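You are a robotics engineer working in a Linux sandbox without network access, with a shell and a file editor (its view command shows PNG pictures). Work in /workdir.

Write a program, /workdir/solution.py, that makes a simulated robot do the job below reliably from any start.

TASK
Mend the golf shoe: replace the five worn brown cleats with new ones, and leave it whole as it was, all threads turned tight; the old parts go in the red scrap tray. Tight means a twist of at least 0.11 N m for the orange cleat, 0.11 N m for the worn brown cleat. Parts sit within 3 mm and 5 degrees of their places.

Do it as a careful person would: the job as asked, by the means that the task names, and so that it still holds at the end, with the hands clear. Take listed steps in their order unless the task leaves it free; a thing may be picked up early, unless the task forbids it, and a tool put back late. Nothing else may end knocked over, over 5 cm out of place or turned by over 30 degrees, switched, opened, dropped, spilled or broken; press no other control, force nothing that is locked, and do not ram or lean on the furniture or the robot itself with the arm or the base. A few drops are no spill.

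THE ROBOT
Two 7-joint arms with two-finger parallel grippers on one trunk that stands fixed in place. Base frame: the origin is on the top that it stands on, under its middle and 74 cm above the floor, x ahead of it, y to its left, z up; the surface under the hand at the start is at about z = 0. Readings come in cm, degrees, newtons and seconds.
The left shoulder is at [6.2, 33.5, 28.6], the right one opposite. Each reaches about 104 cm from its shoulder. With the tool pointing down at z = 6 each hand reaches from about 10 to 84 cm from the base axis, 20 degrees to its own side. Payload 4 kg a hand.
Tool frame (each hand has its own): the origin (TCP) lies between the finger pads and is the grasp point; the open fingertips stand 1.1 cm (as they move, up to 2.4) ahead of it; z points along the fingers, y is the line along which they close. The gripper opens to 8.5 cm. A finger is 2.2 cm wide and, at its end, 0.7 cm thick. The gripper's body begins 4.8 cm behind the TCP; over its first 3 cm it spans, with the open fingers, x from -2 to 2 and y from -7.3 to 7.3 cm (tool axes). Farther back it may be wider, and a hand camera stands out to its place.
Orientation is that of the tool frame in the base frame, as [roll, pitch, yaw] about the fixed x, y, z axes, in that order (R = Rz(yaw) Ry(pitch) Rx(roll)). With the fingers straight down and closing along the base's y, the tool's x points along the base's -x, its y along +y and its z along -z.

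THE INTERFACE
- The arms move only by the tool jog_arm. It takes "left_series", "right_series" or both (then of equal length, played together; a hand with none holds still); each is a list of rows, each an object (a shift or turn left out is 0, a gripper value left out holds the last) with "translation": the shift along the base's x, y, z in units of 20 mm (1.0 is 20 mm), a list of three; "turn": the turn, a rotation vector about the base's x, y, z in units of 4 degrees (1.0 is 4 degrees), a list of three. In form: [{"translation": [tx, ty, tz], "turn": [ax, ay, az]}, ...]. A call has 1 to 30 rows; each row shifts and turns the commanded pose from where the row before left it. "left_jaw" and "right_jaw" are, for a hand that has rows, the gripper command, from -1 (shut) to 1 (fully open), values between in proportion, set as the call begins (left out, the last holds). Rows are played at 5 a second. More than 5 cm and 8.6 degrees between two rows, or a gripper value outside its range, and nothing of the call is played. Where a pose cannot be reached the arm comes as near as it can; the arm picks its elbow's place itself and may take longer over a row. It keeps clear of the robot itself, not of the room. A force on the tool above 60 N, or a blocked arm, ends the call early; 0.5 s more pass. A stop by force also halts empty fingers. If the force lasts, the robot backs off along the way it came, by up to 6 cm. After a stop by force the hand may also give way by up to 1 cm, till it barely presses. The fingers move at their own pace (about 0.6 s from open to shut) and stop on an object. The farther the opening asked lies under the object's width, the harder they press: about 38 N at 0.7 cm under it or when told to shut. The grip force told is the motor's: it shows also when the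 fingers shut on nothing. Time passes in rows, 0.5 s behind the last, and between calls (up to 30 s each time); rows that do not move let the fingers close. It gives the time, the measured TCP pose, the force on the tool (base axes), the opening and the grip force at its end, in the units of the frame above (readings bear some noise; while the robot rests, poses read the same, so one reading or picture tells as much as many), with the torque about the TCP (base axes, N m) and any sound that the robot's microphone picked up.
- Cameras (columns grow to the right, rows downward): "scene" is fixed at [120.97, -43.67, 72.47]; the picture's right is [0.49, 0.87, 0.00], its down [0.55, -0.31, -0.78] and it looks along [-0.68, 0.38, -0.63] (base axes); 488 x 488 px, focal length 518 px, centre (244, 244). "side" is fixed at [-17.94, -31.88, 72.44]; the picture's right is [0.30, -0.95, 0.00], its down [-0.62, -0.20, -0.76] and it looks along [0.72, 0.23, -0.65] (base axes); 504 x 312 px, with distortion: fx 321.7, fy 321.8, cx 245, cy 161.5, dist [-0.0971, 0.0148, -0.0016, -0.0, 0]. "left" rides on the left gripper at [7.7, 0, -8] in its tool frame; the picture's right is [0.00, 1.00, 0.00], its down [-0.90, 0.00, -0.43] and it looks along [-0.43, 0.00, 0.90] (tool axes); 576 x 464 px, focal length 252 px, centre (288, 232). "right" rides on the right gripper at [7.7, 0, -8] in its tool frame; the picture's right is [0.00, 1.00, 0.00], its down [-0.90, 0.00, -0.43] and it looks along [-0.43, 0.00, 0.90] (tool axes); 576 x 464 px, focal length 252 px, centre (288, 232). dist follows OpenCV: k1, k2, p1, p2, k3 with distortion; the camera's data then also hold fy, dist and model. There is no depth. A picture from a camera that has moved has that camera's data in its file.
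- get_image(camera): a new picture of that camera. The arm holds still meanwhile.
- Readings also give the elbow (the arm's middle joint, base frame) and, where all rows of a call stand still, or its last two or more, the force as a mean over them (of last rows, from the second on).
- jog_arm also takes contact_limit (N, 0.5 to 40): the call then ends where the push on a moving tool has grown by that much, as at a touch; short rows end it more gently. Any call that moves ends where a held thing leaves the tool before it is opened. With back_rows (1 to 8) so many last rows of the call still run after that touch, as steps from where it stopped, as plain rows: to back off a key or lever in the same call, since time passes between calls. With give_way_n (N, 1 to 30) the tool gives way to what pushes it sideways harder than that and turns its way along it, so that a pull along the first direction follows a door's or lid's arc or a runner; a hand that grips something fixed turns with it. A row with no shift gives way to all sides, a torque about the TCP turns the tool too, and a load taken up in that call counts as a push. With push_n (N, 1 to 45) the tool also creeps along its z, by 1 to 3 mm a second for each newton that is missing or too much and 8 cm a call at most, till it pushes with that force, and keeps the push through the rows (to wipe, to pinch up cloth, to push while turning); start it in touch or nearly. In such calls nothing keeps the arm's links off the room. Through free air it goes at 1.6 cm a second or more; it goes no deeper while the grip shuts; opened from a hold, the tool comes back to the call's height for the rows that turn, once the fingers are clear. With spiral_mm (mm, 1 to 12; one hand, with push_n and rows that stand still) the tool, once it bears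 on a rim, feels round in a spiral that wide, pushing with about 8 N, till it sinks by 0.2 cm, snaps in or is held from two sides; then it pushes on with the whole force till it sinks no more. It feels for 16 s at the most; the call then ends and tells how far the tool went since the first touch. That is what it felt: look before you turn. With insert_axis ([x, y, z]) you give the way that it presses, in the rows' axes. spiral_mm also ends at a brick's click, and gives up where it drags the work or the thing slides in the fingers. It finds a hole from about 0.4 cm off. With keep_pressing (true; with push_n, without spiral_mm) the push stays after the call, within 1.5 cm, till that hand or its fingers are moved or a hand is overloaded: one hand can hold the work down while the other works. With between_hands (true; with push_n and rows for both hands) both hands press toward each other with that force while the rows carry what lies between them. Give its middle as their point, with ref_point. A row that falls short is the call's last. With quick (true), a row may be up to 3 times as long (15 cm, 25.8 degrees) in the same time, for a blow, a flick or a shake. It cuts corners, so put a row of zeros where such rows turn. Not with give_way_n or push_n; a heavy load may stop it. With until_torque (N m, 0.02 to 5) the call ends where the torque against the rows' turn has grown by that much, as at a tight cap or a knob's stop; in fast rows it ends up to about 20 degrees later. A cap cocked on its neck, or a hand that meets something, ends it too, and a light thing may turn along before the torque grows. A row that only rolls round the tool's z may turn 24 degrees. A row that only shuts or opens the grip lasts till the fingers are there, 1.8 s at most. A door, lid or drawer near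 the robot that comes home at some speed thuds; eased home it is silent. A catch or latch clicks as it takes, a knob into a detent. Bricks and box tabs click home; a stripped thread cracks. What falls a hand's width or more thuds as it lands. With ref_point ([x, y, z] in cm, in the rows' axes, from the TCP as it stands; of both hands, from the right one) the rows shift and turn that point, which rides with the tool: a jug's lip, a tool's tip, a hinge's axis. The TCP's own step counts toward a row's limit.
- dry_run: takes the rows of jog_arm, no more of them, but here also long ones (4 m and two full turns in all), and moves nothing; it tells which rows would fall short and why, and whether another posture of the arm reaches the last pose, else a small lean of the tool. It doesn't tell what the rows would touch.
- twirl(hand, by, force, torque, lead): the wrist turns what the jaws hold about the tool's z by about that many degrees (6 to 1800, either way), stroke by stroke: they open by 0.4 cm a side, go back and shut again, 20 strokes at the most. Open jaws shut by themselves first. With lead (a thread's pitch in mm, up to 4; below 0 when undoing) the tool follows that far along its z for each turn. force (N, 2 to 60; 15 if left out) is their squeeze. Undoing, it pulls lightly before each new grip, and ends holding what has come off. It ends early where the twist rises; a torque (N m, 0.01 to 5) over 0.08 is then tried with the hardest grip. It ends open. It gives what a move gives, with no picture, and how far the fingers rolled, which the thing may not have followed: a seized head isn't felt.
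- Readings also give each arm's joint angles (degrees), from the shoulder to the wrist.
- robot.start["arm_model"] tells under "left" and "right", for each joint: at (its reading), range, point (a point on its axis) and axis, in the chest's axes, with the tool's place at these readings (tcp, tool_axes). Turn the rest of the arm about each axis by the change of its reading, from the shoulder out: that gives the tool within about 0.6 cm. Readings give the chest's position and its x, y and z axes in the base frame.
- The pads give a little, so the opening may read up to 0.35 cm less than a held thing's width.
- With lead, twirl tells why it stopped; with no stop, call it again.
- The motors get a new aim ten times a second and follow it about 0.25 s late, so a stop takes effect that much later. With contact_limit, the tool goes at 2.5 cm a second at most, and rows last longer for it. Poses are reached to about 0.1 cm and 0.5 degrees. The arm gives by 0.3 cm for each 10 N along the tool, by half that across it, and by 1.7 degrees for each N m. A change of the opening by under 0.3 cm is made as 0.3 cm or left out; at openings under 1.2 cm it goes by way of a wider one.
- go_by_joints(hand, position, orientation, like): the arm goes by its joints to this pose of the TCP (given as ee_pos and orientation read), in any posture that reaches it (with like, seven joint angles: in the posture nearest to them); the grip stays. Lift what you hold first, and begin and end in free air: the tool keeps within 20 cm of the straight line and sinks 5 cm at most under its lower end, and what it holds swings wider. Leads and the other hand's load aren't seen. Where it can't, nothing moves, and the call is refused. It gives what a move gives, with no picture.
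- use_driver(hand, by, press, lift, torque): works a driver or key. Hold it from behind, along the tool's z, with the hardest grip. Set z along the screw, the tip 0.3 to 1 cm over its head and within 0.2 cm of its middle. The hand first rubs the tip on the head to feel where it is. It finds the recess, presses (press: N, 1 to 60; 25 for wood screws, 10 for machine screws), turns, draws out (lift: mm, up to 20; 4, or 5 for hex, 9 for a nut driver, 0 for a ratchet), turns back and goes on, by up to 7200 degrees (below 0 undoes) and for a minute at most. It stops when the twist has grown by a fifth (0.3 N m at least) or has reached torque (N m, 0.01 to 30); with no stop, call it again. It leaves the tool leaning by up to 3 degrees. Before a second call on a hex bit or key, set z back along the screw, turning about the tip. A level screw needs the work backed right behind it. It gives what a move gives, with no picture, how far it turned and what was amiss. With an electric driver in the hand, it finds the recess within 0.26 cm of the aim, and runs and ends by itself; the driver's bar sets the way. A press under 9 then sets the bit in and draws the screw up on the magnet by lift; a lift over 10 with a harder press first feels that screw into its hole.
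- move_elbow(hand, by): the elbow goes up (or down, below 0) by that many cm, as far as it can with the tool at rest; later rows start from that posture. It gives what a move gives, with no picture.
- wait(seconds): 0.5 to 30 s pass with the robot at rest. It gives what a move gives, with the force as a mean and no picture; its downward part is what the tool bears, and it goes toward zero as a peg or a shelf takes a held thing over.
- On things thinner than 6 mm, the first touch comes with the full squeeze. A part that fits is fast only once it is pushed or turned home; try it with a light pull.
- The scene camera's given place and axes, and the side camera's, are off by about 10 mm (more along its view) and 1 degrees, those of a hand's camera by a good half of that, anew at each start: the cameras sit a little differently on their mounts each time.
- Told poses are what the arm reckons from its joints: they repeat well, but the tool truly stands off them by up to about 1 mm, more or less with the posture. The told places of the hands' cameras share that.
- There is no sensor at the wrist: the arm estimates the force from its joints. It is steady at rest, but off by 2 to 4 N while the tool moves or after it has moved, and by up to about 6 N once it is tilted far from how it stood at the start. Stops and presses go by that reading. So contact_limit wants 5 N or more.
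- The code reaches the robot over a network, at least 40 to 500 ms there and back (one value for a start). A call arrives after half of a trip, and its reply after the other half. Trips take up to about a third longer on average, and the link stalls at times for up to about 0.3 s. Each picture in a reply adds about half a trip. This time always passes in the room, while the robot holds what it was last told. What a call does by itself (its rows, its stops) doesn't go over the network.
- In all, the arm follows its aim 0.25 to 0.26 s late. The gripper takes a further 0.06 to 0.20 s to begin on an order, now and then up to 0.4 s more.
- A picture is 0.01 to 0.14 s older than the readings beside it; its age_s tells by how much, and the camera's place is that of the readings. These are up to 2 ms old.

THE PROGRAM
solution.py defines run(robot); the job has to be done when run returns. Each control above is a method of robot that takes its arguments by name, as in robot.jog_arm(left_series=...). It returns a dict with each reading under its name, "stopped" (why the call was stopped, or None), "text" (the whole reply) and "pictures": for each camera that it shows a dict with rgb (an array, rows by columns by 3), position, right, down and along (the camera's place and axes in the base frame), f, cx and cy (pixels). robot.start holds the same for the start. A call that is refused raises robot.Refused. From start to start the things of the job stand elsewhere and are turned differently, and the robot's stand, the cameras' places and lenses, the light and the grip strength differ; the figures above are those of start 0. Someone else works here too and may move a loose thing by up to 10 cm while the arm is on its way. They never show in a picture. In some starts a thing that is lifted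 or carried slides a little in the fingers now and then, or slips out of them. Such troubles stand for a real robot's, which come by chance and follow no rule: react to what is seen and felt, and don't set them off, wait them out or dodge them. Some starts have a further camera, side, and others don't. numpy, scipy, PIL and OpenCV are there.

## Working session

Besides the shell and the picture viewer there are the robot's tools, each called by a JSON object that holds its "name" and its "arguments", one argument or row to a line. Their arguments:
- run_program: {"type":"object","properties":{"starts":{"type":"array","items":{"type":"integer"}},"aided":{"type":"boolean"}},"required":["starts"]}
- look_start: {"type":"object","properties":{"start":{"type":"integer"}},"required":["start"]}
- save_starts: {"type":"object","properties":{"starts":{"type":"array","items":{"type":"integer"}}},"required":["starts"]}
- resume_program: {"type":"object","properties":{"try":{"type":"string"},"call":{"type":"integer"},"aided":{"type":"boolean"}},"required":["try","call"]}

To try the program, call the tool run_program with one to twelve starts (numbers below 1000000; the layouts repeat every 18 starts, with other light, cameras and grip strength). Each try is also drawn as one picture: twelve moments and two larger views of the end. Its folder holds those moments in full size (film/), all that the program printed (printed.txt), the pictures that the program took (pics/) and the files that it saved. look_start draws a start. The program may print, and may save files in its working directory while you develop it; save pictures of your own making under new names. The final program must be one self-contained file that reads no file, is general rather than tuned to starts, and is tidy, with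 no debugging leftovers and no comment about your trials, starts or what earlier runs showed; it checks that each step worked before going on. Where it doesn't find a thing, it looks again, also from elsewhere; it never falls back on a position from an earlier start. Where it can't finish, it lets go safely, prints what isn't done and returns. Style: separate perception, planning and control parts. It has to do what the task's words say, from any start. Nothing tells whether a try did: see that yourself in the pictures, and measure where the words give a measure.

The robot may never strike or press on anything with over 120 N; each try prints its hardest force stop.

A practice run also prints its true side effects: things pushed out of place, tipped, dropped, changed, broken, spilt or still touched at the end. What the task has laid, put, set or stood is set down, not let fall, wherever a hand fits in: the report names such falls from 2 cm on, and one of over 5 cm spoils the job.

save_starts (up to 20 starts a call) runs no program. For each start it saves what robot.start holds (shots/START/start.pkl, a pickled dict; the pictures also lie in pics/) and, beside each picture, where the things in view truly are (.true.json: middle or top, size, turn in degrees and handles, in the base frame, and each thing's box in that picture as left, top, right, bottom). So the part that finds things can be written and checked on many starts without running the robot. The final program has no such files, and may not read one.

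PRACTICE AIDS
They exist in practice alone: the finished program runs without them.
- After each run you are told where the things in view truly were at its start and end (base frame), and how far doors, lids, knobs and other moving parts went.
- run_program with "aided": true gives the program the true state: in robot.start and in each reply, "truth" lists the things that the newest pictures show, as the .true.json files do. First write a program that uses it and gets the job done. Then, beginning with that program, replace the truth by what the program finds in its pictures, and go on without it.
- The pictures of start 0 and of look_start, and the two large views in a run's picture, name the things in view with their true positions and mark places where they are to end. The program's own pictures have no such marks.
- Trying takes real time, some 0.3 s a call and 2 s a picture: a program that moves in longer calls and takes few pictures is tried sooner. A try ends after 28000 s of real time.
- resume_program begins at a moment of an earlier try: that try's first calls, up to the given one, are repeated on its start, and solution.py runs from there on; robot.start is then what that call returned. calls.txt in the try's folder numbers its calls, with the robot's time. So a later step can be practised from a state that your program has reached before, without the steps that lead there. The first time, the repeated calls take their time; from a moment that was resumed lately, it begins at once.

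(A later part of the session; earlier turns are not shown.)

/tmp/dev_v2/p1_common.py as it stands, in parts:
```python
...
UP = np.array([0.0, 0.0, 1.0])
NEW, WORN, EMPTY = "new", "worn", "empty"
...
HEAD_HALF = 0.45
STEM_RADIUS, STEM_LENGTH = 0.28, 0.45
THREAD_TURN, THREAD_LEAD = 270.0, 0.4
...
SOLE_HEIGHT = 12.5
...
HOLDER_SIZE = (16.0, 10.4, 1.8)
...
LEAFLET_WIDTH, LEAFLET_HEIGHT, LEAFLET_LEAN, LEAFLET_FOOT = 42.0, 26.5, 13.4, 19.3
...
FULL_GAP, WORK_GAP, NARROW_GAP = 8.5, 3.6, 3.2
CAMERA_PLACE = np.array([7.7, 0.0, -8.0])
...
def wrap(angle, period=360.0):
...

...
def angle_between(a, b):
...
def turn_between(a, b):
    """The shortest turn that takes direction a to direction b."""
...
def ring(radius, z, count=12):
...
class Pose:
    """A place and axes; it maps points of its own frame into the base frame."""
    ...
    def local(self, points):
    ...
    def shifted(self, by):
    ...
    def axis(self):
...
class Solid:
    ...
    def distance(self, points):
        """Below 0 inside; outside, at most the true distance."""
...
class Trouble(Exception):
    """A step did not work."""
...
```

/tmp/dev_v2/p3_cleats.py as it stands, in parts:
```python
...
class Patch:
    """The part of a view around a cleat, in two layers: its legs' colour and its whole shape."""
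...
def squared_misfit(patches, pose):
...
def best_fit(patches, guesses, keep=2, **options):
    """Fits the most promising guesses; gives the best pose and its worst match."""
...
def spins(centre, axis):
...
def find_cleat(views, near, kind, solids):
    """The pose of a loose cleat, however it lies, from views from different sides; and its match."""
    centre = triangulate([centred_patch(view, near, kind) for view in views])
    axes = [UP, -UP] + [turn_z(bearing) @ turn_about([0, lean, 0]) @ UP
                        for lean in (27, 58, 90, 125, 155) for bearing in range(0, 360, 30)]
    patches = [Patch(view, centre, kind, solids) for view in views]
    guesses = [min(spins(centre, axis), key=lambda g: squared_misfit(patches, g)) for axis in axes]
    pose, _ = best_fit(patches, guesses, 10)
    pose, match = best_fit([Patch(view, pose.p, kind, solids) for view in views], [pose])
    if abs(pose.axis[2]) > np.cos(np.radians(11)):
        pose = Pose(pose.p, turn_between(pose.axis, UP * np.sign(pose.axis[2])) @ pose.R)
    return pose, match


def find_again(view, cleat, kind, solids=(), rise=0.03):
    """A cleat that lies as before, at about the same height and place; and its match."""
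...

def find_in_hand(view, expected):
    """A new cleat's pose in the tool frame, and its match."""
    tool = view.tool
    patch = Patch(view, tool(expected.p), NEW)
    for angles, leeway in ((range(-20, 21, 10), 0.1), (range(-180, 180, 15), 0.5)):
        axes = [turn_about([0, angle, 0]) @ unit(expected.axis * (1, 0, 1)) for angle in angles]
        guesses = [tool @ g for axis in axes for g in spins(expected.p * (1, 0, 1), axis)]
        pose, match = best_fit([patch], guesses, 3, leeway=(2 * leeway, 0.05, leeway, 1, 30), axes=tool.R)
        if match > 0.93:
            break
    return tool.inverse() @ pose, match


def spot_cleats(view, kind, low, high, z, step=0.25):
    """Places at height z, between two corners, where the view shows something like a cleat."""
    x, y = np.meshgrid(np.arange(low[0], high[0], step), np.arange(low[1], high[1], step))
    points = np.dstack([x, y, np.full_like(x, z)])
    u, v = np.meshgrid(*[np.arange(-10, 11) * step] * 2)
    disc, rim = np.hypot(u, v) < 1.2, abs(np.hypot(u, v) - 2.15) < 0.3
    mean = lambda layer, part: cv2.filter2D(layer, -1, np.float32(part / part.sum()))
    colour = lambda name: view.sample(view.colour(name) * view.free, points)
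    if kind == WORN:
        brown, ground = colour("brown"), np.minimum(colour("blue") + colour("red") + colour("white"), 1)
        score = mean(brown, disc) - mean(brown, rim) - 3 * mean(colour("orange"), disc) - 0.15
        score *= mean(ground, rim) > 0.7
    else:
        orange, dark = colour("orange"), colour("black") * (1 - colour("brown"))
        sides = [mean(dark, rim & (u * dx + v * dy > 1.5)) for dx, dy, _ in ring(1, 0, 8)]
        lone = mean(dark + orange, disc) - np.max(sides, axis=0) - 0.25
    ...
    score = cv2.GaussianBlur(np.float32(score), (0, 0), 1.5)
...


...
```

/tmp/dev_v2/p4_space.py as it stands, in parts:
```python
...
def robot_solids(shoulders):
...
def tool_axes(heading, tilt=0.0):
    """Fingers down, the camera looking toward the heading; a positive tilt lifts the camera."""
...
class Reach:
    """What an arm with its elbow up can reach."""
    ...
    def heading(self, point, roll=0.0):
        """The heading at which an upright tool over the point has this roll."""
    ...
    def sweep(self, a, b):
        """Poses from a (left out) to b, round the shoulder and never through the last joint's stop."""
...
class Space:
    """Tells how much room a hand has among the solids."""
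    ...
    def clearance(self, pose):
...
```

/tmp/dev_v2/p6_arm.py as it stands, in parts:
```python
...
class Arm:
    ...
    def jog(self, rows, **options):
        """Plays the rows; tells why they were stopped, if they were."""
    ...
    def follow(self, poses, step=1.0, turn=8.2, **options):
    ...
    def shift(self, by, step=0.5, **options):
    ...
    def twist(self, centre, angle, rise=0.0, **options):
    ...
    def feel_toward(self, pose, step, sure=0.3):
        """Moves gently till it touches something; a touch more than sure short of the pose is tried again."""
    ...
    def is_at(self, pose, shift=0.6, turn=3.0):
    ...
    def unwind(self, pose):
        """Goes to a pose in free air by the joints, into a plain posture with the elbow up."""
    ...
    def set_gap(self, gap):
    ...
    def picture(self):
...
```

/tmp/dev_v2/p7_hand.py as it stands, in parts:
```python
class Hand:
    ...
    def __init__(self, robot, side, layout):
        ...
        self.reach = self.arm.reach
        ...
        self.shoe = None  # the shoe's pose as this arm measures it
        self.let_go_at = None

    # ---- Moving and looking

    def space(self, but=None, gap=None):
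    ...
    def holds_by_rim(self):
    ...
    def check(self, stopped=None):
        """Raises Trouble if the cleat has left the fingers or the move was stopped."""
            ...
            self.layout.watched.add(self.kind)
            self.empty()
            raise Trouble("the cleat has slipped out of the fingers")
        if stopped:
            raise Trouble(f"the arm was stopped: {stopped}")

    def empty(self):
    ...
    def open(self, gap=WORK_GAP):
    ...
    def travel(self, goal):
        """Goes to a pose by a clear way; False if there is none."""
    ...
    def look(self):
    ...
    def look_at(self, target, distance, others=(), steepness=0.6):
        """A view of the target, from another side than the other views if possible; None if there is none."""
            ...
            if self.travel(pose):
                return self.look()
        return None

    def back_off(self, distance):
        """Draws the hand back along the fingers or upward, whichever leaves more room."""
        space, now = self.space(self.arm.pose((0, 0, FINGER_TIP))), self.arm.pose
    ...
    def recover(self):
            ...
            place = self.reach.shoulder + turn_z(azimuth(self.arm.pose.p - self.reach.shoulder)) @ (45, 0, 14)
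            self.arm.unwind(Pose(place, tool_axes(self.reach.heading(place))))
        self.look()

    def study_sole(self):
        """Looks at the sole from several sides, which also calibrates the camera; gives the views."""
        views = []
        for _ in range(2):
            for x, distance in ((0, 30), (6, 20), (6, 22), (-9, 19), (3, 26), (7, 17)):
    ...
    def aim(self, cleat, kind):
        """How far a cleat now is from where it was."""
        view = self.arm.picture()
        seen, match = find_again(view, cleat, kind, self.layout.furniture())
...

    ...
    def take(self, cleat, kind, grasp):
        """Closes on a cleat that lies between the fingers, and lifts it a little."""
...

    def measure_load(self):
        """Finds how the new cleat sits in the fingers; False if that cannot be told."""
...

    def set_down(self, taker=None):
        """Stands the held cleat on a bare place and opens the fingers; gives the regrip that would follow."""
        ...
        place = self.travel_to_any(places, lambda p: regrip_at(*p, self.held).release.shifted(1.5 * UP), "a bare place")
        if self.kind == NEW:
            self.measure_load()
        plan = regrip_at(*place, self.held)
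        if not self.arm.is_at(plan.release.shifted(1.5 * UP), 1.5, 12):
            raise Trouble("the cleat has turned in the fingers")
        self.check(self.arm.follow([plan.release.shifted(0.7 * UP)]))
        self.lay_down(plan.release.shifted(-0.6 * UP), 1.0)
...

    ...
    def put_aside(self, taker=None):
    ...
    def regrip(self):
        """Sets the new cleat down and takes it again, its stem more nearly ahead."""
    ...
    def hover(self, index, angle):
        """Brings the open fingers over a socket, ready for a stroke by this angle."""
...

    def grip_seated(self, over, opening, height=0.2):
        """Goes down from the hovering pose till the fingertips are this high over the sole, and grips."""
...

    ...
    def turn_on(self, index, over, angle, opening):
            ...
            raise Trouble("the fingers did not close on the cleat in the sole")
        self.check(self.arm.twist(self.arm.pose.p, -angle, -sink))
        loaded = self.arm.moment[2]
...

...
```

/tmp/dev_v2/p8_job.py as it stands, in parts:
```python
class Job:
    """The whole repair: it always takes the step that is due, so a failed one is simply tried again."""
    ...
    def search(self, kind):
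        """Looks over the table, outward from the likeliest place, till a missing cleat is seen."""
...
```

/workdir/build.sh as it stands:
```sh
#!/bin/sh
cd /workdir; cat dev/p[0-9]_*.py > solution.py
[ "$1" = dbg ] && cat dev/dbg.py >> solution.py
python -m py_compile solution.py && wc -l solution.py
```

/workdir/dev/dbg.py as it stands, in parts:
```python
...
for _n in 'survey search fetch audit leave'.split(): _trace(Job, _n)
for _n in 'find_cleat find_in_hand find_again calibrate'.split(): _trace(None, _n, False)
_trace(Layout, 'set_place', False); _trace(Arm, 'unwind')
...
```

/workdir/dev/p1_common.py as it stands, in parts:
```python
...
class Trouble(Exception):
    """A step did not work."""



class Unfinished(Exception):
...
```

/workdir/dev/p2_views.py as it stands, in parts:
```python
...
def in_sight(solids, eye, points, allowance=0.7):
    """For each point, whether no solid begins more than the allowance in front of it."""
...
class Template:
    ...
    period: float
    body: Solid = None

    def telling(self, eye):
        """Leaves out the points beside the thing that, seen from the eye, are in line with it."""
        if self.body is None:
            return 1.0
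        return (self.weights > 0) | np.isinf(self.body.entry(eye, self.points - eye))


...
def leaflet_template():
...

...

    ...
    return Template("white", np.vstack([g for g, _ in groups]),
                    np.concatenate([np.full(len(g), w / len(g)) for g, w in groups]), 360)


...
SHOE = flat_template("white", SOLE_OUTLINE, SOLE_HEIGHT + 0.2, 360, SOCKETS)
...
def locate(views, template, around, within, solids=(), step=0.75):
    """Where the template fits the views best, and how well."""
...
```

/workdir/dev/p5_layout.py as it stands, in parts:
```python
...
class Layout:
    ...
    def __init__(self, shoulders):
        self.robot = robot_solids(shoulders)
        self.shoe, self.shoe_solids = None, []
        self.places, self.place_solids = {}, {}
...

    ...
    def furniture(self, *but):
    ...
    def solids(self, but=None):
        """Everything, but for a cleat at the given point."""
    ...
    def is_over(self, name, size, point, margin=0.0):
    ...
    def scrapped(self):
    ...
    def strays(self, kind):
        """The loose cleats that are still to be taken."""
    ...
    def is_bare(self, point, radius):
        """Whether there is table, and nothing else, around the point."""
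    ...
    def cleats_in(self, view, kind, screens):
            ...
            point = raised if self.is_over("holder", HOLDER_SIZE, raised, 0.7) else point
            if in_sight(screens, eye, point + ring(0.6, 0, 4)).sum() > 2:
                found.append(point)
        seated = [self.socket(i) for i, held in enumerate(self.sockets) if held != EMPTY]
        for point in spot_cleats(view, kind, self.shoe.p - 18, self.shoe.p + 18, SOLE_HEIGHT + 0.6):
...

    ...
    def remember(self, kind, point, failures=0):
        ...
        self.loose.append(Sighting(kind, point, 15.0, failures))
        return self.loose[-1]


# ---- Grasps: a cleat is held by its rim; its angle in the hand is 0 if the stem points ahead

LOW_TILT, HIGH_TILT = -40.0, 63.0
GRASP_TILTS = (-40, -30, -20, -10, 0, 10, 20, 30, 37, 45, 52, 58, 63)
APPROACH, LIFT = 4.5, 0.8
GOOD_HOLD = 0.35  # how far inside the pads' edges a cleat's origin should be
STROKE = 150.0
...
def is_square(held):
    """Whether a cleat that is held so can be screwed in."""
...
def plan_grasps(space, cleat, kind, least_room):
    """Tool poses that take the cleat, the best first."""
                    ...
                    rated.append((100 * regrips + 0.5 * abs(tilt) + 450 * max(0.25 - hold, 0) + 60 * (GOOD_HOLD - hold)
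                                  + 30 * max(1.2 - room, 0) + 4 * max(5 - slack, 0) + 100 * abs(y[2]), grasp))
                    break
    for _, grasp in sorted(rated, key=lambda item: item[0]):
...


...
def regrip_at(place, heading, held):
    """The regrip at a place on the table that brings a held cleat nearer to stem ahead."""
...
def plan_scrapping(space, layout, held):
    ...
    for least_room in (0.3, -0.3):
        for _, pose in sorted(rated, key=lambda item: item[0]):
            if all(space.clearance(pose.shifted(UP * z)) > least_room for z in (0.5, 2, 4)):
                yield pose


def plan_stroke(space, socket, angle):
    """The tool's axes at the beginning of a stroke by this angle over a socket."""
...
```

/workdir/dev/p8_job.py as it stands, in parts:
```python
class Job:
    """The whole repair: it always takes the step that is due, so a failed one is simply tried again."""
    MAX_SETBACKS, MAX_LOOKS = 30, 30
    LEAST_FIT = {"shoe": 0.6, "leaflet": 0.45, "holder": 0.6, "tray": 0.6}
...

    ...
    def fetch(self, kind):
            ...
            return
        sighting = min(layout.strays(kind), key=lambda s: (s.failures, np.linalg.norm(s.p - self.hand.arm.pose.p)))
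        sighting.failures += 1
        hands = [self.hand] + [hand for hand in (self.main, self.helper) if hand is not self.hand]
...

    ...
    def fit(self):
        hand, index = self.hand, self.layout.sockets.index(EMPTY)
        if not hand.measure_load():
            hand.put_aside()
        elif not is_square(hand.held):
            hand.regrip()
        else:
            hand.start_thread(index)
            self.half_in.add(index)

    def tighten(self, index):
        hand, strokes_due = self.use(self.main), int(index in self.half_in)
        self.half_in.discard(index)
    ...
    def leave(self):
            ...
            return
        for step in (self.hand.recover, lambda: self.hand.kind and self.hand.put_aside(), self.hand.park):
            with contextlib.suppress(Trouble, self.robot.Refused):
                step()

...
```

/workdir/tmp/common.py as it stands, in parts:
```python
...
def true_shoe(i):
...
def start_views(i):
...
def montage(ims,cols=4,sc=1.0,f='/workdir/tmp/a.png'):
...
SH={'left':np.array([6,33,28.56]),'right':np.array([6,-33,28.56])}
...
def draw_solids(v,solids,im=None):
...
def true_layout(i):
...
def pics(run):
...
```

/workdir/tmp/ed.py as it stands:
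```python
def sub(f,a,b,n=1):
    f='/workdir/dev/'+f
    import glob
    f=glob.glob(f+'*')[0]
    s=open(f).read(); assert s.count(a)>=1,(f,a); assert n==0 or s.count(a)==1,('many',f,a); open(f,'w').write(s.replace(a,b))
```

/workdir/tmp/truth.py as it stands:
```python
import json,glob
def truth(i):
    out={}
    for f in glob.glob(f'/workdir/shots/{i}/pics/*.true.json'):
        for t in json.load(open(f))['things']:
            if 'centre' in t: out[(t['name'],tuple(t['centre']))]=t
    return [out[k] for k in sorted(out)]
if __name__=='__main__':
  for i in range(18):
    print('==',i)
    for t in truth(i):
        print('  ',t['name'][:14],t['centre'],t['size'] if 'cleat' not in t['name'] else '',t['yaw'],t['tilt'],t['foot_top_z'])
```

```bash
cd /workdir && sed -n '60,68p;429,522p' runs/014_start10/debug.txt | cut -c1-165 | grep -v "feel\|stopped\|> recover"
```

```text
  86   160s > fetch new
  86   160s   > examine S(new [ 26.5 -18.5   0.9] f1)
  86   160s   ! examine Trouble('the cleat could not be made out where it was seen')
  86   160s ! fetch Trouble('the cleat could not be made out where it was seen')
  87   160s   pic 17 [31.65  0.77  7.49] gap 3.6 [('worn', [31.5, 0.9, 1.1], 38.0, 0)]
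  87   160s > fetch new
 506   895s   > examine S(new [ 26.  -18.    0.9] f2)
 509   899s     pic 95 [ 22.18 -14.83   9.92] gap 3.67 [('oran', [29.3, -13.8, 12.7], 42.0, 0)]
 514   910s     pic 96 [ 21.89 -11.37  13.12] gap 3.67 [('oran', [29.3, -13.8, 12.7], 42.0, 0)]
 514   910s     < find_cleat [ 26.  -18.    0.9] new -> (<[ 25.83 -18.03   1.  ] ax[-0.14  0.14  0.98] y-132> 0.93) [0.5]
 514   910s   < examine  -> <[ 25.83 -18.03   1.  ] ax[-0.14  0.14  0.98] y-132> [1.5]
 514   910s   > park 
 517   925s   > study_sole 
 520   931s     pic 97 [ 34.   -20.8   32.58] gap 3.57 [('oran', [34.6, -27.0, 12.7], -41.0, 0)]
 523   935s     pic 98 [ 29.52 -31.21  23.58] gap 3.57 [('oran', [28.3, -32.5, 12.7], -62.0, 0)]
 527   943s     pic 99 [ 37.67 -20.51  17.08] gap 3.57 [('oran', [34.6, -27.0, 12.7], -41.0, 0)]
 530   948s     pic 100 [ 30.08 -16.12  22.94] gap 3.57 [('oran', [29.3, -13.8, 12.7], 42.0, 0)]
 533   950s     pic 101 [ 30.16 -27.58  29.15] gap 3.57 [('oran', [28.4, -27.0, 12.7], -90.0, 0)]
 536   955s     pic 102 [ 33.97 -27.71  19.64] gap 3.57 [('oran', [34.6, -27.0, 12.7], -41.0, 0)]
 536   955s     < calibrate <[ 31.57 -25.09   0.06] ax[0. 0. 1.] y-90> -> (<[ 31.39 -25.05   0.03] ax[0. 0. 1.] y-90> 0.18) [0.6]
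 536   955s     < calibrate <[ 31.39 -25.05   0.03] ax[0. 0. 1.] y-90> -> (<[ 31.39 -25.05   0.02] ax[0. 0. 1.] y-90> 0.16) [0.7]
 536   955s   < study_sole  -> . [2.4]
 536   955s   > examine S(new [ 25.83 -18.03   1.  ] f2)
 539   958s     pic 103 [ 25.33 -19.1   16.55] gap 3.57 [('oran', [29.3, -13.8, 12.7], 42.0, 0)]
 542   963s     pic 104 [ 22.11 -14.87   9.05] gap 3.6 [('oran', [29.3, -13.8, 12.7], 42.0, 0)]
 542   963s     < find_cleat [ 25.75 -18.     0.9 ] new -> (<[ 25.66 -17.99   0.89] ax[-0.22  0.09  0.97] y-133> 0.95) [0.6]
 542   963s   < examine  -> <[ 25.66 -18.     0.97] ax[-0.22  0.09  0.97] y-133> [1.7]
 542   963s   > pick <[ 25.66 -18.     0.97] ax[-0.22  0.09  0.97] y-133> new 3.20
 547   975s       pic 105 [ 24.52 -17.36   7.28] gap 3.2 [('oran', [25.7, -18.0, 0.7], 108.0, 0)]
 547   975s       < find_again <[ 25.66 -18.     0.97] ax[-0.22  0.09  0.97] y-133> new -> (<[ 25.64 -18.01   0.97] ax[-0.2   0.08  0.98] y168> 0.95) [0.0]
 547   975s     < aim <[ 25.66 -18.     0.97] ax[-0.22  0.09  0.97] y-133> new -> [-0.01 -0.01  0.  ] [0.1]
 550   981s   ! pick Trouble('the fingers met something on their way to the cleat')
 550   981s ! fetch Trouble('the fingers met something on their way to the cleat')
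 550   981s   > back_off 4.50
 552   984s   pic 106 [ 24.4  -17.52   8.07] gap 3.2 [('oran', [25.7, -18.0, 0.7], 108.0, 0)]
 552   984s > fetch new
 552   984s   > park 
 555   992s   > examine S(new [33.25  3.    0.9 ] f1)
 558   997s     pic 107 [33.46  1.92 11.06] gap 3.64 [('worn', [34.0, 3.4, 1.1], 75.0, 0)]
 561  1002s     pic 108 [33.97  3.29 10.29] gap 3.64 [('worn', [34.0, 3.4, 1.1], 75.0, 0)]
 561  1002s     < find_cleat [33.25  3.    0.9 ] new -> (<[34.07  3.24  0.64] ax[-0.19 -0.29 -0.94] y-138> 0.27) [0.6]
 561  1002s   ! examine Trouble('the cleat could not be made out where it was seen')
 561  1002s ! fetch Trouble('the cleat could not be made out where it was seen')
 562  1002s   pic 109 [34.13  3.18 10.23] gap 3.64 [('worn', [34.0, 3.4, 1.1], 75.0, 0)]
 562  1002s > fetch new
 562  1002s   > park 
 565  1010s   > examine S(new [ 25.75 -18.     0.9 ] f3)
 568  1017s     pic 110 [ 21.93 -14.78   9.99] gap 3.6 [('oran', [29.3, -13.8, 12.7], 42.0, 0)]
 572  1027s     pic 111 [ 22.7  -15.16  14.58] gap 3.6 [('oran', [29.3, -13.8, 12.7], 42.0, 0)]
 572  1027s     < find_cleat [ 25.75 -18.     0.9 ] new -> (<[ 25.62 -17.99   0.99] ax[-0.  0.  1.] y108> 0.94) [0.5]
 572  1027s   < examine  -> <[ 25.63 -18.01   0.92] ax[-0.  0.  1.] y108> [2.1]
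 572  1027s   > pick <[ 25.63 -18.01   0.92] ax[-0.  0.  1.] y108> new 3.20
 577  1048s       pic 112 [ 23.66 -18.04   7.01] gap 3.2 [('oran', [25.7, -18.0, 0.7], 108.0, 0)]
 577  1048s       < find_again <[ 25.63 -18.01   0.92] ax[-0.  0.  1.] y108> new -> (<[ 25.24 -18.     0.92] ax[-0. -0.  1.] y-135> 0.91) [0.1]
 577  1048s     < aim <[ 25.63 -18.01   0.92] ax[-0.  0.  1.] y108> new -> [-0.4  0.  -0. ] [0.1]
 579  1053s     > take <[ 25.24 -18.     0.92] ax[-0.  0.  1.] y108> new <[ 24.6  -18.     2.82] ax[ 0.34 -0.   -0.94] y0>
 580  1053s         pic 113 [ 24.58 -18.03   3.11] gap 3.2 [('oran', [25.7, -18.0, 0.7], 108.0, 0)]
 580  1053s         < find_again <[ 25.24 -18.     0.92] ax[-0.  0.  1.] y108> new -> (<[ 25.17 -18.     0.93] ax[ 0. -0.  1.] y-166> 0.00) [0.1]
 580  1053s       ! aim Trouble('the cleat has moved')
 580  1053s     ! take Trouble('the cleat has moved')
 580  1053s   ! pick Trouble('the cleat has moved')
 580  1053s ! fetch Trouble('the cleat has moved')
 580  1053s   > back_off 4.50
 582  1056s   pic 114 [ 23.01 -18.01   7.36] gap 3.2 [('oran', [25.7, -18.0, 0.7], 108.0, 0)]
 582  1056s > fetch new
 582  1056s   > park 
 585  1065s   > examine S(new [ 25.63 -18.01   0.92] f4)
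 588  1070s     pic 115 [ 21.91 -14.78   9.9 ] gap 3.67 [('oran', [29.3, -13.8, 12.7], 42.0, 0)]
 593  1082s     pic 116 [ 22.12 -11.56  13.22] gap 3.67 [('oran', [29.3, -13.8, 12.7], 42.0, 0)]
 593  1082s     < find_cleat [ 26.  -18.    0.9] new -> (<[ 25.83 -18.05   1.  ] ax[-0.  0.  1.] y108> 0.93) [0.8]
 593  1082s   < examine  -> <[ 25.84 -18.06   0.96] ax[-0.  0.  1.] y108> [2.7]
 593  1082s   > park 
 596  1098s   > examine S(new [ 25.84 -18.06   0.96] f4)
 600  1109s     pic 117 [ 25.6  -19.14  16.7 ] gap 3.6 [('oran', [29.3, -13.8, 12.7], 42.0, 0)]
 604  1117s     pic 118 [ 22.73 -15.51  14.67] gap 3.6 [('oran', [29.3, -13.8, 12.7], 42.0, 0)]
 604  1117s     < find_cleat [ 25.84 -18.06   0.96] new -> (<[ 25.64 -18.01   0.97] ax[ 0. -0.  1.] y107> 0.95) [0.5]
 604  1117s   < examine  -> <[ 25.65 -18.01   0.92] ax[ 0. -0.  1.] y107> [2.0]
 604  1117s   > pick <[ 25.65 -18.01   0.92] ax[ 0. -0.  1.] y107> new 3.20
 609  1132s       pic 119 [ 23.71 -17.86   7.08] gap 3.16 [('oran', [25.7, -18.0, 0.7], 108.0, 0)]
 609  1132s       < find_again <[ 25.65 -18.01   0.92] ax[ 0. -0.  1.] y107> new -> (<[ 25.26 -18.01   0.92] ax[-0. -0.  1.] y104> 0.91) [0.0]
 609  1132s     < aim <[ 25.65 -18.01   0.92] ax[ 0. -0.  1.] y107> new -> [-0.4   0.01 -0.  ] [0.1]
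 611  1137s     > take <[ 25.26 -18.01   0.92] ax[ 0. -0.  1.] y107> new <[ 24.62 -18.01   2.82] ax[ 0.34  0.   -0.94] y0>
 612  1137s         pic 120 [ 24.51 -17.99   3.14] gap 3.2 [('oran', [25.7, -18.0, 0.7], 108.0, 0)]
 612  1137s         < find_again <[ 25.26 -18.01   0.92] ax[ 0. -0.  1.] y107> new -> (<[ 25.19 -18.01   0.93] ax[0. 0. 1.] y106> 0.00) [0.0]
 612  1137s       ! aim Trouble('the cleat has moved')
 612  1137s     ! take Trouble('the cleat has moved')
 612  1137s   ! pick Trouble('the cleat has moved')
 612  1137s ! fetch Trouble('the cleat has moved')
 612  1137s   > back_off 4.50
 614  1140s   pic 121 [ 22.98 -17.99   7.39] gap 3.2 [('oran', [25.7, -18.0, 0.7], 108.0, 0)]
 614  1140s > fetch new
```

```bash
cd /workdir && cat > tmp/t17.py <<'EOF'
exec(open('/workdir/tmp/common.py').read())
ims=[]
view,L=pics('014_start10')
for i in (95,96,104,105,112,113):
    v=view(i); ims.append(draw_solids(v,L.shoe_solids))
montage(ims,3,0.8)
EOF
export OMP_NUM_THREADS=1; python tmp/t17.py
```

```text
(no output)
```

View /workdir/tmp/a.png

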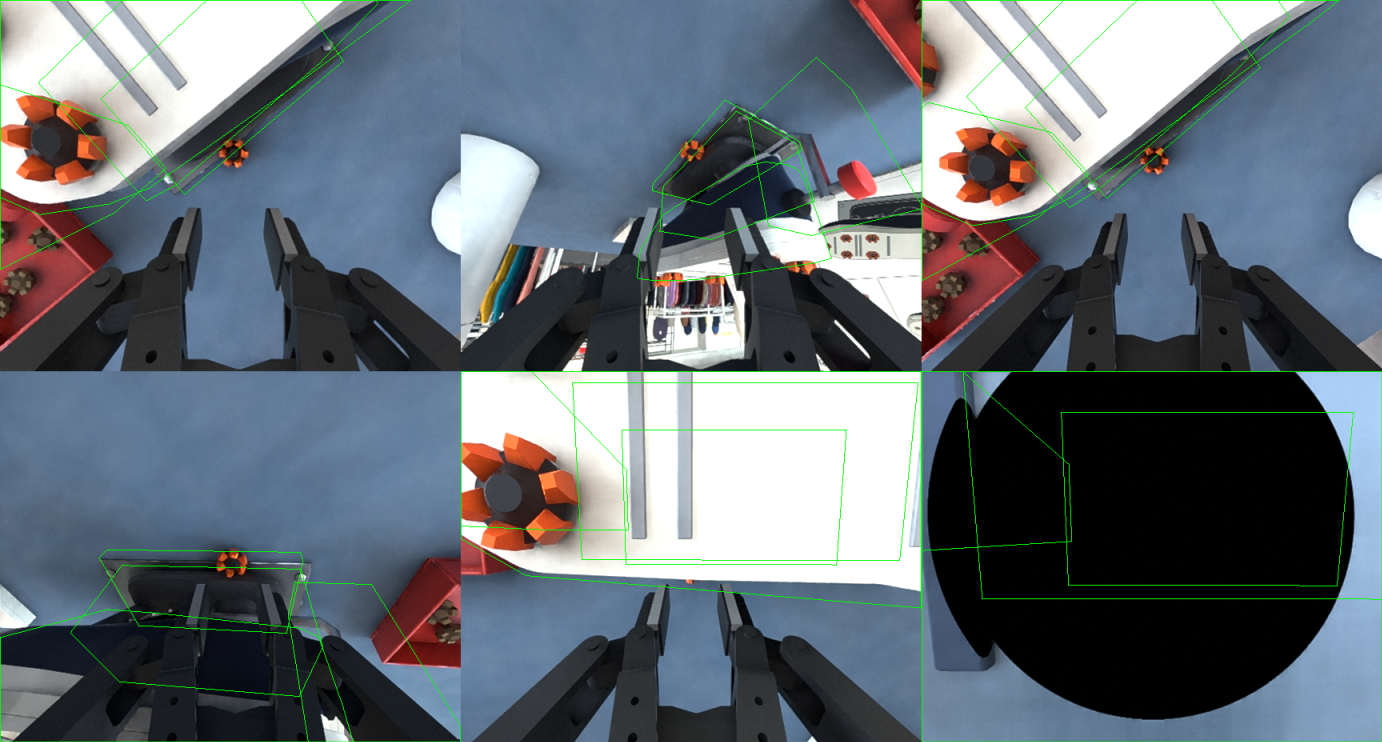

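```bash
cd /workdir && cat > tmp/t19.py <<'EOF'
import re,glob,sys,numpy as np
for f in sorted(glob.glob(sys.argv[1])):
    L=open(f).read().split('\n'); ev=[]
    for ln in L:
        m=re.search(r"pic \d+ .*\[\('oran', \[([^\]]*)\], (-?[\d.]+), (\d+)\)",ln)
        if m: ev.append(('p',float(m[2])))
        m=re.search(r"turn_on \d <.*> ([\d.]+) ([\d.]+) -> (-?[\d.]+)",ln)
        if m: ev.append(('t',float(m[1]),float(m[2]),float(m[3])))
    firm=[];shut=[];big=[]
    for a,b,c in zip(ev,ev[1:],ev[2:]):
        if b[0]=='t' and b[1]==25 and a[0]==c[0]=='p':
            d=(c[1]-a[1]+180)%360-180
            (firm if b[2]==2 else shut).append(f'{b[3]:.2f}'+(f'({d:.0f})' if d else ''))
    print(f.split('/')[-2],'F',' '.join(firm),'| S',' '.join(shut))
EOF
python tmp/t19.py 'runs/01[34]_*/debug.txt'
```

```text
013_start9 F 0.12 0.24 0.19 0.03 0.34 0.11 0.13 | S 0.27 0.26 0.36 0.30
014_start0 F 0.07 0.23 0.23 0.06 0.18 0.17 0.05 | S 0.20 0.22 0.26
014_start1 F 0.14 0.27 -0.02 0.18 0.26 0.36 0.04 | S 0.35 0.24 0.16
014_start10 F 0.19 0.24 -0.02 0.22 0.31 0.08 | S 0.23 0.17
014_start11 F 0.19 0.32 0.12 0.04 0.09 0.25 0.23 | S 0.14 0.38 0.24
014_start12 F 0.08 0.26 0.23 0.17 0.28 0.18 0.04 | S 0.27 0.17
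014_start14 F 0.24 0.10 0.12 -0.05 -0.02 0.12 0.27 | S 0.37 0.29 0.22 0.29 0.53
014_start16 F 0.15 0.08 0.23 0.25 0.12 0.09 0.22 | S 0.22 0.49 0.28
014_start17 F 0.20 0.28 0.21 0.05 0.31 0.21 0.02 | S 0.27 0.24
014_start2 F -0.09 0.07 0.12 0.08 0.02 -0.03 -0.05 | S 0.14 0.31 0.12 0.27 0.20 0.49 0.13
014_start3 F 0.03 0.16 0.12 0.09 -0.08 0.04 0.16 | S 0.44 0.20 0.58 0.24 0.26
014_start4 F 0.12 0.14 0.04 0.16 -0.01(-29) 0.00(-26) -0.01(-24) 0.01(-21) 0.01(-24) 0.10 0.08 0.44 | S 0.19 0.29 0.32 0.54 0.20
014_start8 F 0.00 0.14 0.05 | S 0.14 0.26 0.18
```

```bash
cd /workdir && python - <<'EOF'
exec(open('tmp/ed.py').read())
sub('p1','''    """A step did not work."""


''','''    """A step did not work."""

''')
# templates: nothing is told from behind
sub('p2','''    body: Solid = None

    def telling(self, eye):
        """Leaves out the points beside the thing that, seen from the eye, are in line with it."""
        if self.body is None:
            return 1.0
''','''    body: Solid = None
    front: tuple = (0, 0, 1)

    def telling(self, eye):
        """Leaves out all points if the eye is behind the thing, else those beside it that are in line with it."""
        if self.body is None:
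            return float(eye @ self.front > 0)
''')
sub('p2','''for g, w in groups]), 360)''','''for g, w in groups]), 360,
                    front=(0, -LEAFLET_HEIGHT, LEAFLET_LEAN))''')
# cleats
s=open('dev/p3_cleats.py').read()
i,j=s.index('def find_in_hand'),s.index('def spot_cleats')
open('dev/p3_cleats.py','w').write(s[:i]+s[j:])
sub('p3','''    pose, match = best_fit([Patch(view, pose.p, kind, solids) for view in views], [pose])
    if abs(pose.axis[2]) > np.cos(np.radians(11)):
        pose = Pose(pose.p, turn_between(pose.axis, UP * np.sign(pose.axis[2])) @ pose.R)
    return pose, match
''','''    patches = [Patch(view, pose.p, kind, solids) for view in views]
    pose, match = best_fit(patches, [pose])
    plumb = UP * np.sign(pose.axis[2])
    lean = angle_between(pose.axis, plumb)
    if lean < 22:
        level, level_match = best_fit(patches, spins(pose.p, plumb), 1, leeway=(1, 1, 1, 0.01, 0.01))
        if lean < 10 or squared_misfit(patches, level) < 1.3 * squared_misfit(patches, pose):
            return level, level_match
    return pose, match
''')
sub('p4','''        for _, pose in sorted(rated, key=lambda item: item[0]):
            if self.clearance(pose) > 1.0 and in_sight(self.solids, pose(CAMERA_PLACE), target + ring(1.2, 0.3, 6)).all():
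                yield pose
''','''        partly_hidden = []
        for _, pose in sorted(rated, key=lambda item: item[0]):
            shown = self.share_in_sight(pose, target)
            if shown >= 0.5 and self.clearance(pose) > 1.0:
                if shown == 1:
                    yield pose
                else:
                    partly_hidden.append(pose)
        yield from partly_hidden

    def share_in_sight(self, pose, target):
        """How much of a cleat at the target the camera would see."""
        return in_sight(self.solids, pose(CAMERA_PLACE), target + ring(1.2, 0.3, 6)).mean()
''')
sub('p5','''        self.robot = robot_solids(shoulders)
''','''        self.shoulders, self.robot = np.array(shoulders), robot_solids(shoulders)
''')
sub('p5','''            if in_sight(screens, eye, point + ring(0.6, 0, 4)).sum() > 2:
                found.append(point)
''','''            taken = kind == NEW and any(np.linalg.norm((s.p - point)[:2]) < 1.8 for s in self.scrapped())
            in_range = np.linalg.norm((self.shoulders - point)[:, :2], axis=1).min() < 105
            if in_range and not taken and in_sight(screens, eye, point + ring(0.6, 0, 4)).sum() > 2:
                found.append(point)
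''')
sub('p5','''                                  + 30 * max(1.2 - room, 0) + 4 * max(5 - slack, 0) + 100 * abs(y[2]), grasp))''',
'''                                  + 30 * max(1.2 - room, 0) + 4 * max(5 - slack, 0) + 100 * abs(y[2])
                                  + 60 * (1 - space.share_in_sight(grasp, cleat.p)), grasp))''')
sub('p5','''        return self.loose[-1]
''','''        return self.loose[-1]

    def doubt(self, index):
        """Takes a socket's cleat for a loose one, so that it is examined anew."""
        kind, self.sockets[index] = self.sockets[index], EMPTY
        self.watched.add(kind)
        self.remember(kind, self.socket(index) + 0.6 * UP)
''')
# hand
sub('p7','''        self.let_go_at = None

''','''        self.let_go_at, self.dropped = None, False

''')
sub('p7','''            self.empty()
            raise Trouble("the cleat has slipped''','''            self.empty()
            self.dropped = True
            raise Trouble("the cleat has slipped''')
sub('p7','''            self.arm.unwind(Pose(place, tool_axes(self.reach.heading(place))))
        self.look()
''','''            self.arm.unwind(Pose(place, tool_axes(self.reach.heading(place))))
        self.look()
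        if self.dropped:
            self.dropped = False
            self.look_at(self.let_go_at * (1, 1, 0), 36)
            self.look_at(self.layout.shoe((0, 0, SOLE_HEIGHT)), 28)
''')
sub('p7','''        """How far a cleat now is from where it was."""
        view''','''        """How far a cleat now is from where it was, if the camera can see that place."""
        if self.space(cleat.p).share_in_sight(self.arm.pose, cleat.p) < 0.6:
            return np.zeros(3)
        view''')
s=open('dev/p7_hand.py').read()
i,j=s.index('    def measure_load'),s.index('    def set_down')
open('dev/p7_hand.py','w').write(s[:i]+s[j:])
sub('p7','''        if self.kind == NEW:
            self.measure_load()
        plan = regrip_at(*place, self.held)
        if not self.arm.is_at(plan.release.shifted(1.5 * UP), 1.5, 12):
            raise Trouble("the cleat has turned in the fingers")
''','''        self.look()
        if not self.layout.is_bare(place[0], 3.0):
            raise Trouble("the place for the cleat is no longer bare")
        plan = regrip_at(*place, self.held)
''')
s=open('dev/p7_hand.py').read()
i=s.index('    def grip_seated')
s=s[:i]+'''    def grip_seated(self, index, over, opening, height=0.2):
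        """Goes down from the hovering pose till the fingertips are this high over the sole, and grips."""
        if self.arm.feel_toward(over.shifted((height - 1.7) * UP), 0.3) < 0.45:
            self.arm.set_gap(opening)
            if self.holds_by_rim():
                return
        self.layout.doubt(index)
        raise Trouble("the fingers did not close on the cleat in the sole")

    def comes_away(self, height):
        """Pulls lightly; tells whether the gripped cleat lets the tool rise clearly over this height."""
        for _ in range(6):
            self.arm.shift(0.22 * UP)
            if self.arm.pose.p[2] > height + 0.28:
                return True
            if self.arm.force[2] < -9:
                break
        return False

    def unscrew(self, index):
        """Turns a cleat out of its socket and holds it."""
        layout = self.layout
        for _ in range(5):
            self.grip_seated(index, self.hover(index, STROKE), self.SHUT)
            held = Pose(self.arm.pose.local(layout.socket(index) + UP * (HEAD_HALF + 0.1)), self.arm.pose.R.T)
            self.check(self.arm.twist(self.arm.pose.p, STROKE, THREAD_LEAD * STROKE / 360))
            if self.comes_away(self.arm.pose.p[2]):
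                self.kind, self.held, layout.sockets[index] = layout.sockets[index], held, EMPTY
                self.check(self.arm.shift(2.5 * UP))
                return
            self.open(NARROW_GAP)
        raise Trouble("the cleat does not come out of the sole")

    def start_thread(self, index):
        """Sets the held cleat into a socket and gives it its first turn; False if its thread does not take."""
        socket = self.layout.socket(index)
        axes = plan_stroke(self.space(socket), socket, -STROKE)
        over = lambda height: Pose(socket + UP * (height + HEAD_HALF + STEM_LENGTH) - axes @ self.held.p, axes)
        if not self.travel(over(2.0)):
            raise Trouble("no way to the socket")
        for feel_round in (False, True):
            if not self.seat_stem(socket, over):
                break
            height = self.arm.pose.p[2]
            if feel_round:
                self.arm.jog([{}] * 2, push_n=8, spiral_mm=4)
            self.check(self.arm.twist(self.arm.pose(self.held.p), -STROKE, push_n=8))
            if not self.comes_away(height):
                self.kind, self.held, self.layout.sockets[index] = None, None, NEW
                self.open(NARROW_GAP)
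                return True
            self.check(self.arm.shift(1.5 * UP))
            self.check(self.arm.follow(self.reach.sweep(self.arm.pose, over(2.0))))
        self.check(self.arm.follow([over(2.0)]))
        return False

    def seat_stem(self, socket, over):
        """Stands the stem on the sole till it is seen in the socket's middle; False if it is not seen upright."""
        for attempt in range(3):
            self.check(self.arm.follow([self.arm.pose.shifted(0.7 * UP)] * bool(attempt) + [over(0.6)], 0.5))
            self.arm.feel_toward(over(-0.8), 0.12, 1.2)
            self.check()
            resting = Pose(socket + UP * (HEAD_HALF + STEM_LENGTH - 0.07), self.arm.pose.R @ self.held.R)
            seen, match = find_again(self.arm.picture(), resting, NEW)
            if match < 0.75:
                return False
            self.held = Pose(self.arm.pose.local(seen.p), self.held.R)
            if np.linalg.norm((seen.p - socket)[:2]) < 0.17:
                break
        return True

    def spin(self, index):
        """How a seated new cleat is turned, from 0 to 60 degrees."""
        seat = Pose(self.layout.socket(index) + UP * HEAD_HALF, np.eye(3))
        seen, match = find_again(self.look(), seat, NEW, rise=0.2)
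        if match < 0.7 or np.linalg.norm((seen.p - seat.p)[:2]) > 0.4:
            self.layout.doubt(index)
            raise Trouble("the new cleat is not seen in its socket")
        return seen.yaw % 60

    def turn_on(self, index, over, angle, opening):
        """One clockwise stroke; gives the twist that the cleat bears at its end."""
        sink = THREAD_LEAD * angle / 360
        self.grip_seated(index, over, opening, 0.2 + sink)
'''+s[s.index('        self.check(self.arm.twist(self.arm.pose.p, -angle, -sink))'):]
open('dev/p7_hand.py','w').write(s)
sub('p8','''        if not hand.measure_load():
            hand.put_aside()
        elif not is_square(hand.held):
            hand.regrip()
        else:
            hand.start_thread(index)
            self.half_in.add(index)
''','''        if not is_square(hand.held):
            hand.regrip()
        elif hand.start_thread(index):
            self.half_in.add(index)
        else:
            hand.put_aside()
            raise Trouble("the cleat's thread did not take")
''')
sub('p8','''        sighting = min(layout.strays(kind), key=lambda s: (s.failures, np.linalg.norm(s.p - self.hand.arm.pose.p)))
''','''        sighting = min(layout.strays(kind), key=lambda s: (s.p[2] < SOLE_HEIGHT, s.failures,
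                                                           np.linalg.norm(s.p - self.hand.arm.pose.p)))
''')
sub('p8','''        for step in (self.hand.recover, lambda: self.hand.kind and self.hand.put_aside(), self.hand.park):
''','''        for step in [self.hand.recover, lambda: self.hand.kind and self.hand.put_aside()] * 2 + [self.hand.park]:
''')
sub('p8','MAX_SETBACKS, MAX_LOOKS = 30, 30','MAX_SETBACKS, MAX_LOOKS = 40, 30')
sub('dbg',"find_cleat find_in_hand find_again","find_cleat find_again")
EOF
grep -n "measure_load\|find_in_hand\|socket_state" dev/p*.py; ./build.sh dbg
cat > tmp/t20.py <<'EOF'
exec(open('/workdir/tmp/common.py').read())
for i in range(int(sys.argv[1]),36,2):
    V=start_views(i); T=true_shoe(i)
    R={k:locate([v],SHOE,(45,0),55) for k,v in V.items()}
    k=max(R,key=lambda k:R[k][1]); P=R[k][0]
    print(i,k,'%.2f err %.1f %.0f'%(R[k][1],np.linalg.norm(P.p-T.p),wrap(P.yaw-T.yaw)),'wrong:',[(q,round(r[1],2)) for q,r in R.items() if np.linalg.norm(r[0].p-T.p)>4 and r[1]>0.4])
EOF
export OMP_NUM_THREADS=1; (python tmp/t20.py 0 > tmp/o1.txt & python tmp/t20.py 1 > tmp/o2.txt; wait); paste tmp/o1.txt tmp/o2.txt
```

```text
dev/p3_cleats.py:182:def socket_state(views, socket):
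dev/p8_job.py:85:        layout.sockets[:] = [socket_state(views, layout.socket(i)) for i in range(len(SOCKETS))]
dev/p8_job.py:215:            layout.sockets[index] = socket_state([v for v in views if v], layout.socket(index)) or layout.sockets[index]
1954 solution.py
0 right 0.88 err 0.4 1 wrong: []	1 right 0.90 err 1.0 -3 wrong: []
2 side 0.90 err 1.1 -1 wrong: []	3 right 0.90 err 0.5 1 wrong: [('left', np.float64(0.56))]
4 left 0.86 err 0.3 -1 wrong: []	5 left 0.90 err 0.6 -0 wrong: []
6 left 0.84 err 0.1 -2 wrong: []	7 side 0.86 err 0.4 0 wrong: []
8 scene 0.91 err 0.7 -0 wrong: []	9 scene 0.88 err 2.9 0 wrong: []
10 right 0.95 err 0.5 -1 wrong: []	11 scene 0.91 err 1.7 0 wrong: [('left', np.float64(0.57))]
12 right 0.93 err 0.4 1 wrong: [('left', np.float64(0.55))]	13 scene 0.86 err 0.4 1 wrong: [('left', np.float64(0.47))]
14 left 0.87 err 0.3 -0 wrong: []	15 side 0.87 err 1.5 0 wrong: [('left', np.float64(0.57))]
16 left 0.93 err 0.4 -0 wrong: [('scene', np.float64(0.85))]	17 right 0.89 err 1.0 1 wrong: []
18 side 0.91 err 1.1 -1 wrong: []	19 side 0.92 err 1.2 0 wrong: []
20 right 0.87 err 0.2 0 wrong: []	21 scene 0.90 err 1.1 0 wrong: [('left', np.float64(0.47))]
22 left 0.86 err 0.4 1 wrong: []	23 side 0.93 err 0.4 -0 wrong: []
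24 side 0.95 err 1.3 -0 wrong: []	25 side 0.90 err 0.3 -0 wrong: []
26 scene 0.87 err 2.3 -0 wrong: []	27 left 0.89 err 0.4 -0 wrong: []
28 right 0.94 err 1.1 1 wrong: []	29 scene 0.85 err 1.8 1 wrong: []
30 side 0.86 err 1.8 -0 wrong: [('right', np.float64(0.59)), ('left', np.float64(0.57))]	31 scene 0.87 err 1.4 1 wrong: []
32 right 0.92 err 0.9 1 wrong: []	33 right 0.90 err 0.4 1 wrong: []
34 scene 0.93 err 2.5 1 wrong: []	35 right 0.87 err 0.9 1 wrong: []
```

```bash
cd /workdir && python - <<'EOF'
exec(open('tmp/ed.py').read())
sub('p7','''        if not self.layout.is_bare(place[0], 3.0):
            raise Trouble("the place for the cleat is no longer bare")
        plan = regrip_at(*place, self.held)
''','''        plan = regrip_at(*place, self.held)
        if self.space().room(plan.release)[1] < 0.3:
            raise Trouble("the place for the cleat is no longer bare")
''')
EOF
cat > tmp/t21.py <<'EOF'
exec(open('/workdir/tmp/common.py').read())
i=int(sys.argv[1]); L,C,side=true_layout(i); L.loose=[]; other='left' if side=='right' else 'right'
LV=Job.GRASP_LEVELS
for y in np.arange(-10.5,10.6,1.5):
    row=''
    for x in np.arange(-40,36,3.0):
        p=L.shoe((x,y,0.9))
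        if min(s.distance(p+ring(1.25,0)).min() for s in L.furniture())<-0.1 or L.is_over('holder',HOLDER_SIZE,p): row+=' #'; continue
        c=Pose(p,np.eye(3)); r='X'
        for (k,(gap,room)),a in itertools.product(enumerate(LV),(side,other)):
            if next(plan_grasps(Space(Reach(SH[a]),L.solids(p),gap),c,NEW,room),None):
                r=('.123' if a==side else 'habc')[k]; break
        row+=' '+r
    print('%5.1f'%y,row,flush=True)
EOF
export OMP_NUM_THREADS=1; time (python tmp/t21.py 4 > tmp/o1.txt & python tmp/t21.py 10 > tmp/o2.txt; wait); paste tmp/o1.txt tmp/o2.txt
```

```text
-10.5  . . . . . . . . . . . . . . . . . # # # # # # # . .	-10.5  . . . . . . . . . . . . . . . h h . . . . . . . . .
 -9.0  . . . . . . . . . . . . . . . . . # # # # # # # . .	 -9.0  . . . . . . . . . . . . . . h h a . . . . . . . . .
 -7.5  . . . . . . . . . . . . . . . . . # # # # # # # . .	 -7.5  . . . . . . . . . . . h h h b c c . . . . . . . . .
 -6.0  . . . . . . # . h h 1 1 1 1 1 . . # # # # # # . . .	 -6.0  . . # # # # # . . . b b b b c c c 2 . . # # # # # #
 -4.5  . # # # # # # a b # # # # # # 3 . . . # # # # . . .	 -4.5  . # # # # # # 1 3 # # # # # # X X 2 . . # # # # # #
 -3.0  . h 2 . . 3 # # # # # # # # # # . . . . . # # . . .	 -3.0  . . 2 . . 2 # # # # # # # # # # X 3 . . # # # # # #
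 -1.5  2 h . . . . # # # # # # # # # # 2 . . . . . . . . .	 -1.5  . . . . . . # # # # # # # # # # X X . . # # # # # #
  0.0  3 h . . . . # # # # # # # # # # 3 . . . . . . . . .	  0.0  . . . . . . # # # # # # # # # # X X . . # # # # # #
  1.5  # b . . . . # # # # # # # # # # b h . . . . . . . .	  1.5  . . . . . . # # # # # # # # # # X 3 . . # # # # # #
  3.0  # 2 2 . . 3 # # # # # # # # # # h h . . . . . . . .	  3.0  . . 2 . . 2 # # # # # # # # # # X 1 . . # # # # # #
  4.5  # # # # # # # 1 3 # # # # # # a h h h . . . . . . .	  4.5  . # # # # # # 1 3 # # # # # # X X . . . # # # # # #
  6.0  # # # # # # # . . 1 2 2 2 a 2 . . . . . . . . . . .	  6.0  . # # # # # # . . . a a 2 2 3 3 3 . . . # # # # # #
  7.5  2 3 . . . . . . . . 1 . . . . . . . . . . . . . . .	  7.5  . . . . . . . . . . . . . h h b a . . . . . . . . .
  9.0  . 2 . . . . . . . . . . . . . . . . . . . . . . . .	  9.0  . . . . . . . . . . . . . . . h b . . . . . . . . .
 10.5  . . . . . . . . . . . . . . . . . . . . . . . . . .	 10.5  . . . . . . . . . . . . . . . . 2 2 1 2 . . . . . .
real	9m8.179s
user	16m5.751s
sys	1m14.365s
```

```bash
cd /workdir && ./build.sh dbg
```

```text
1954 solution.py
```

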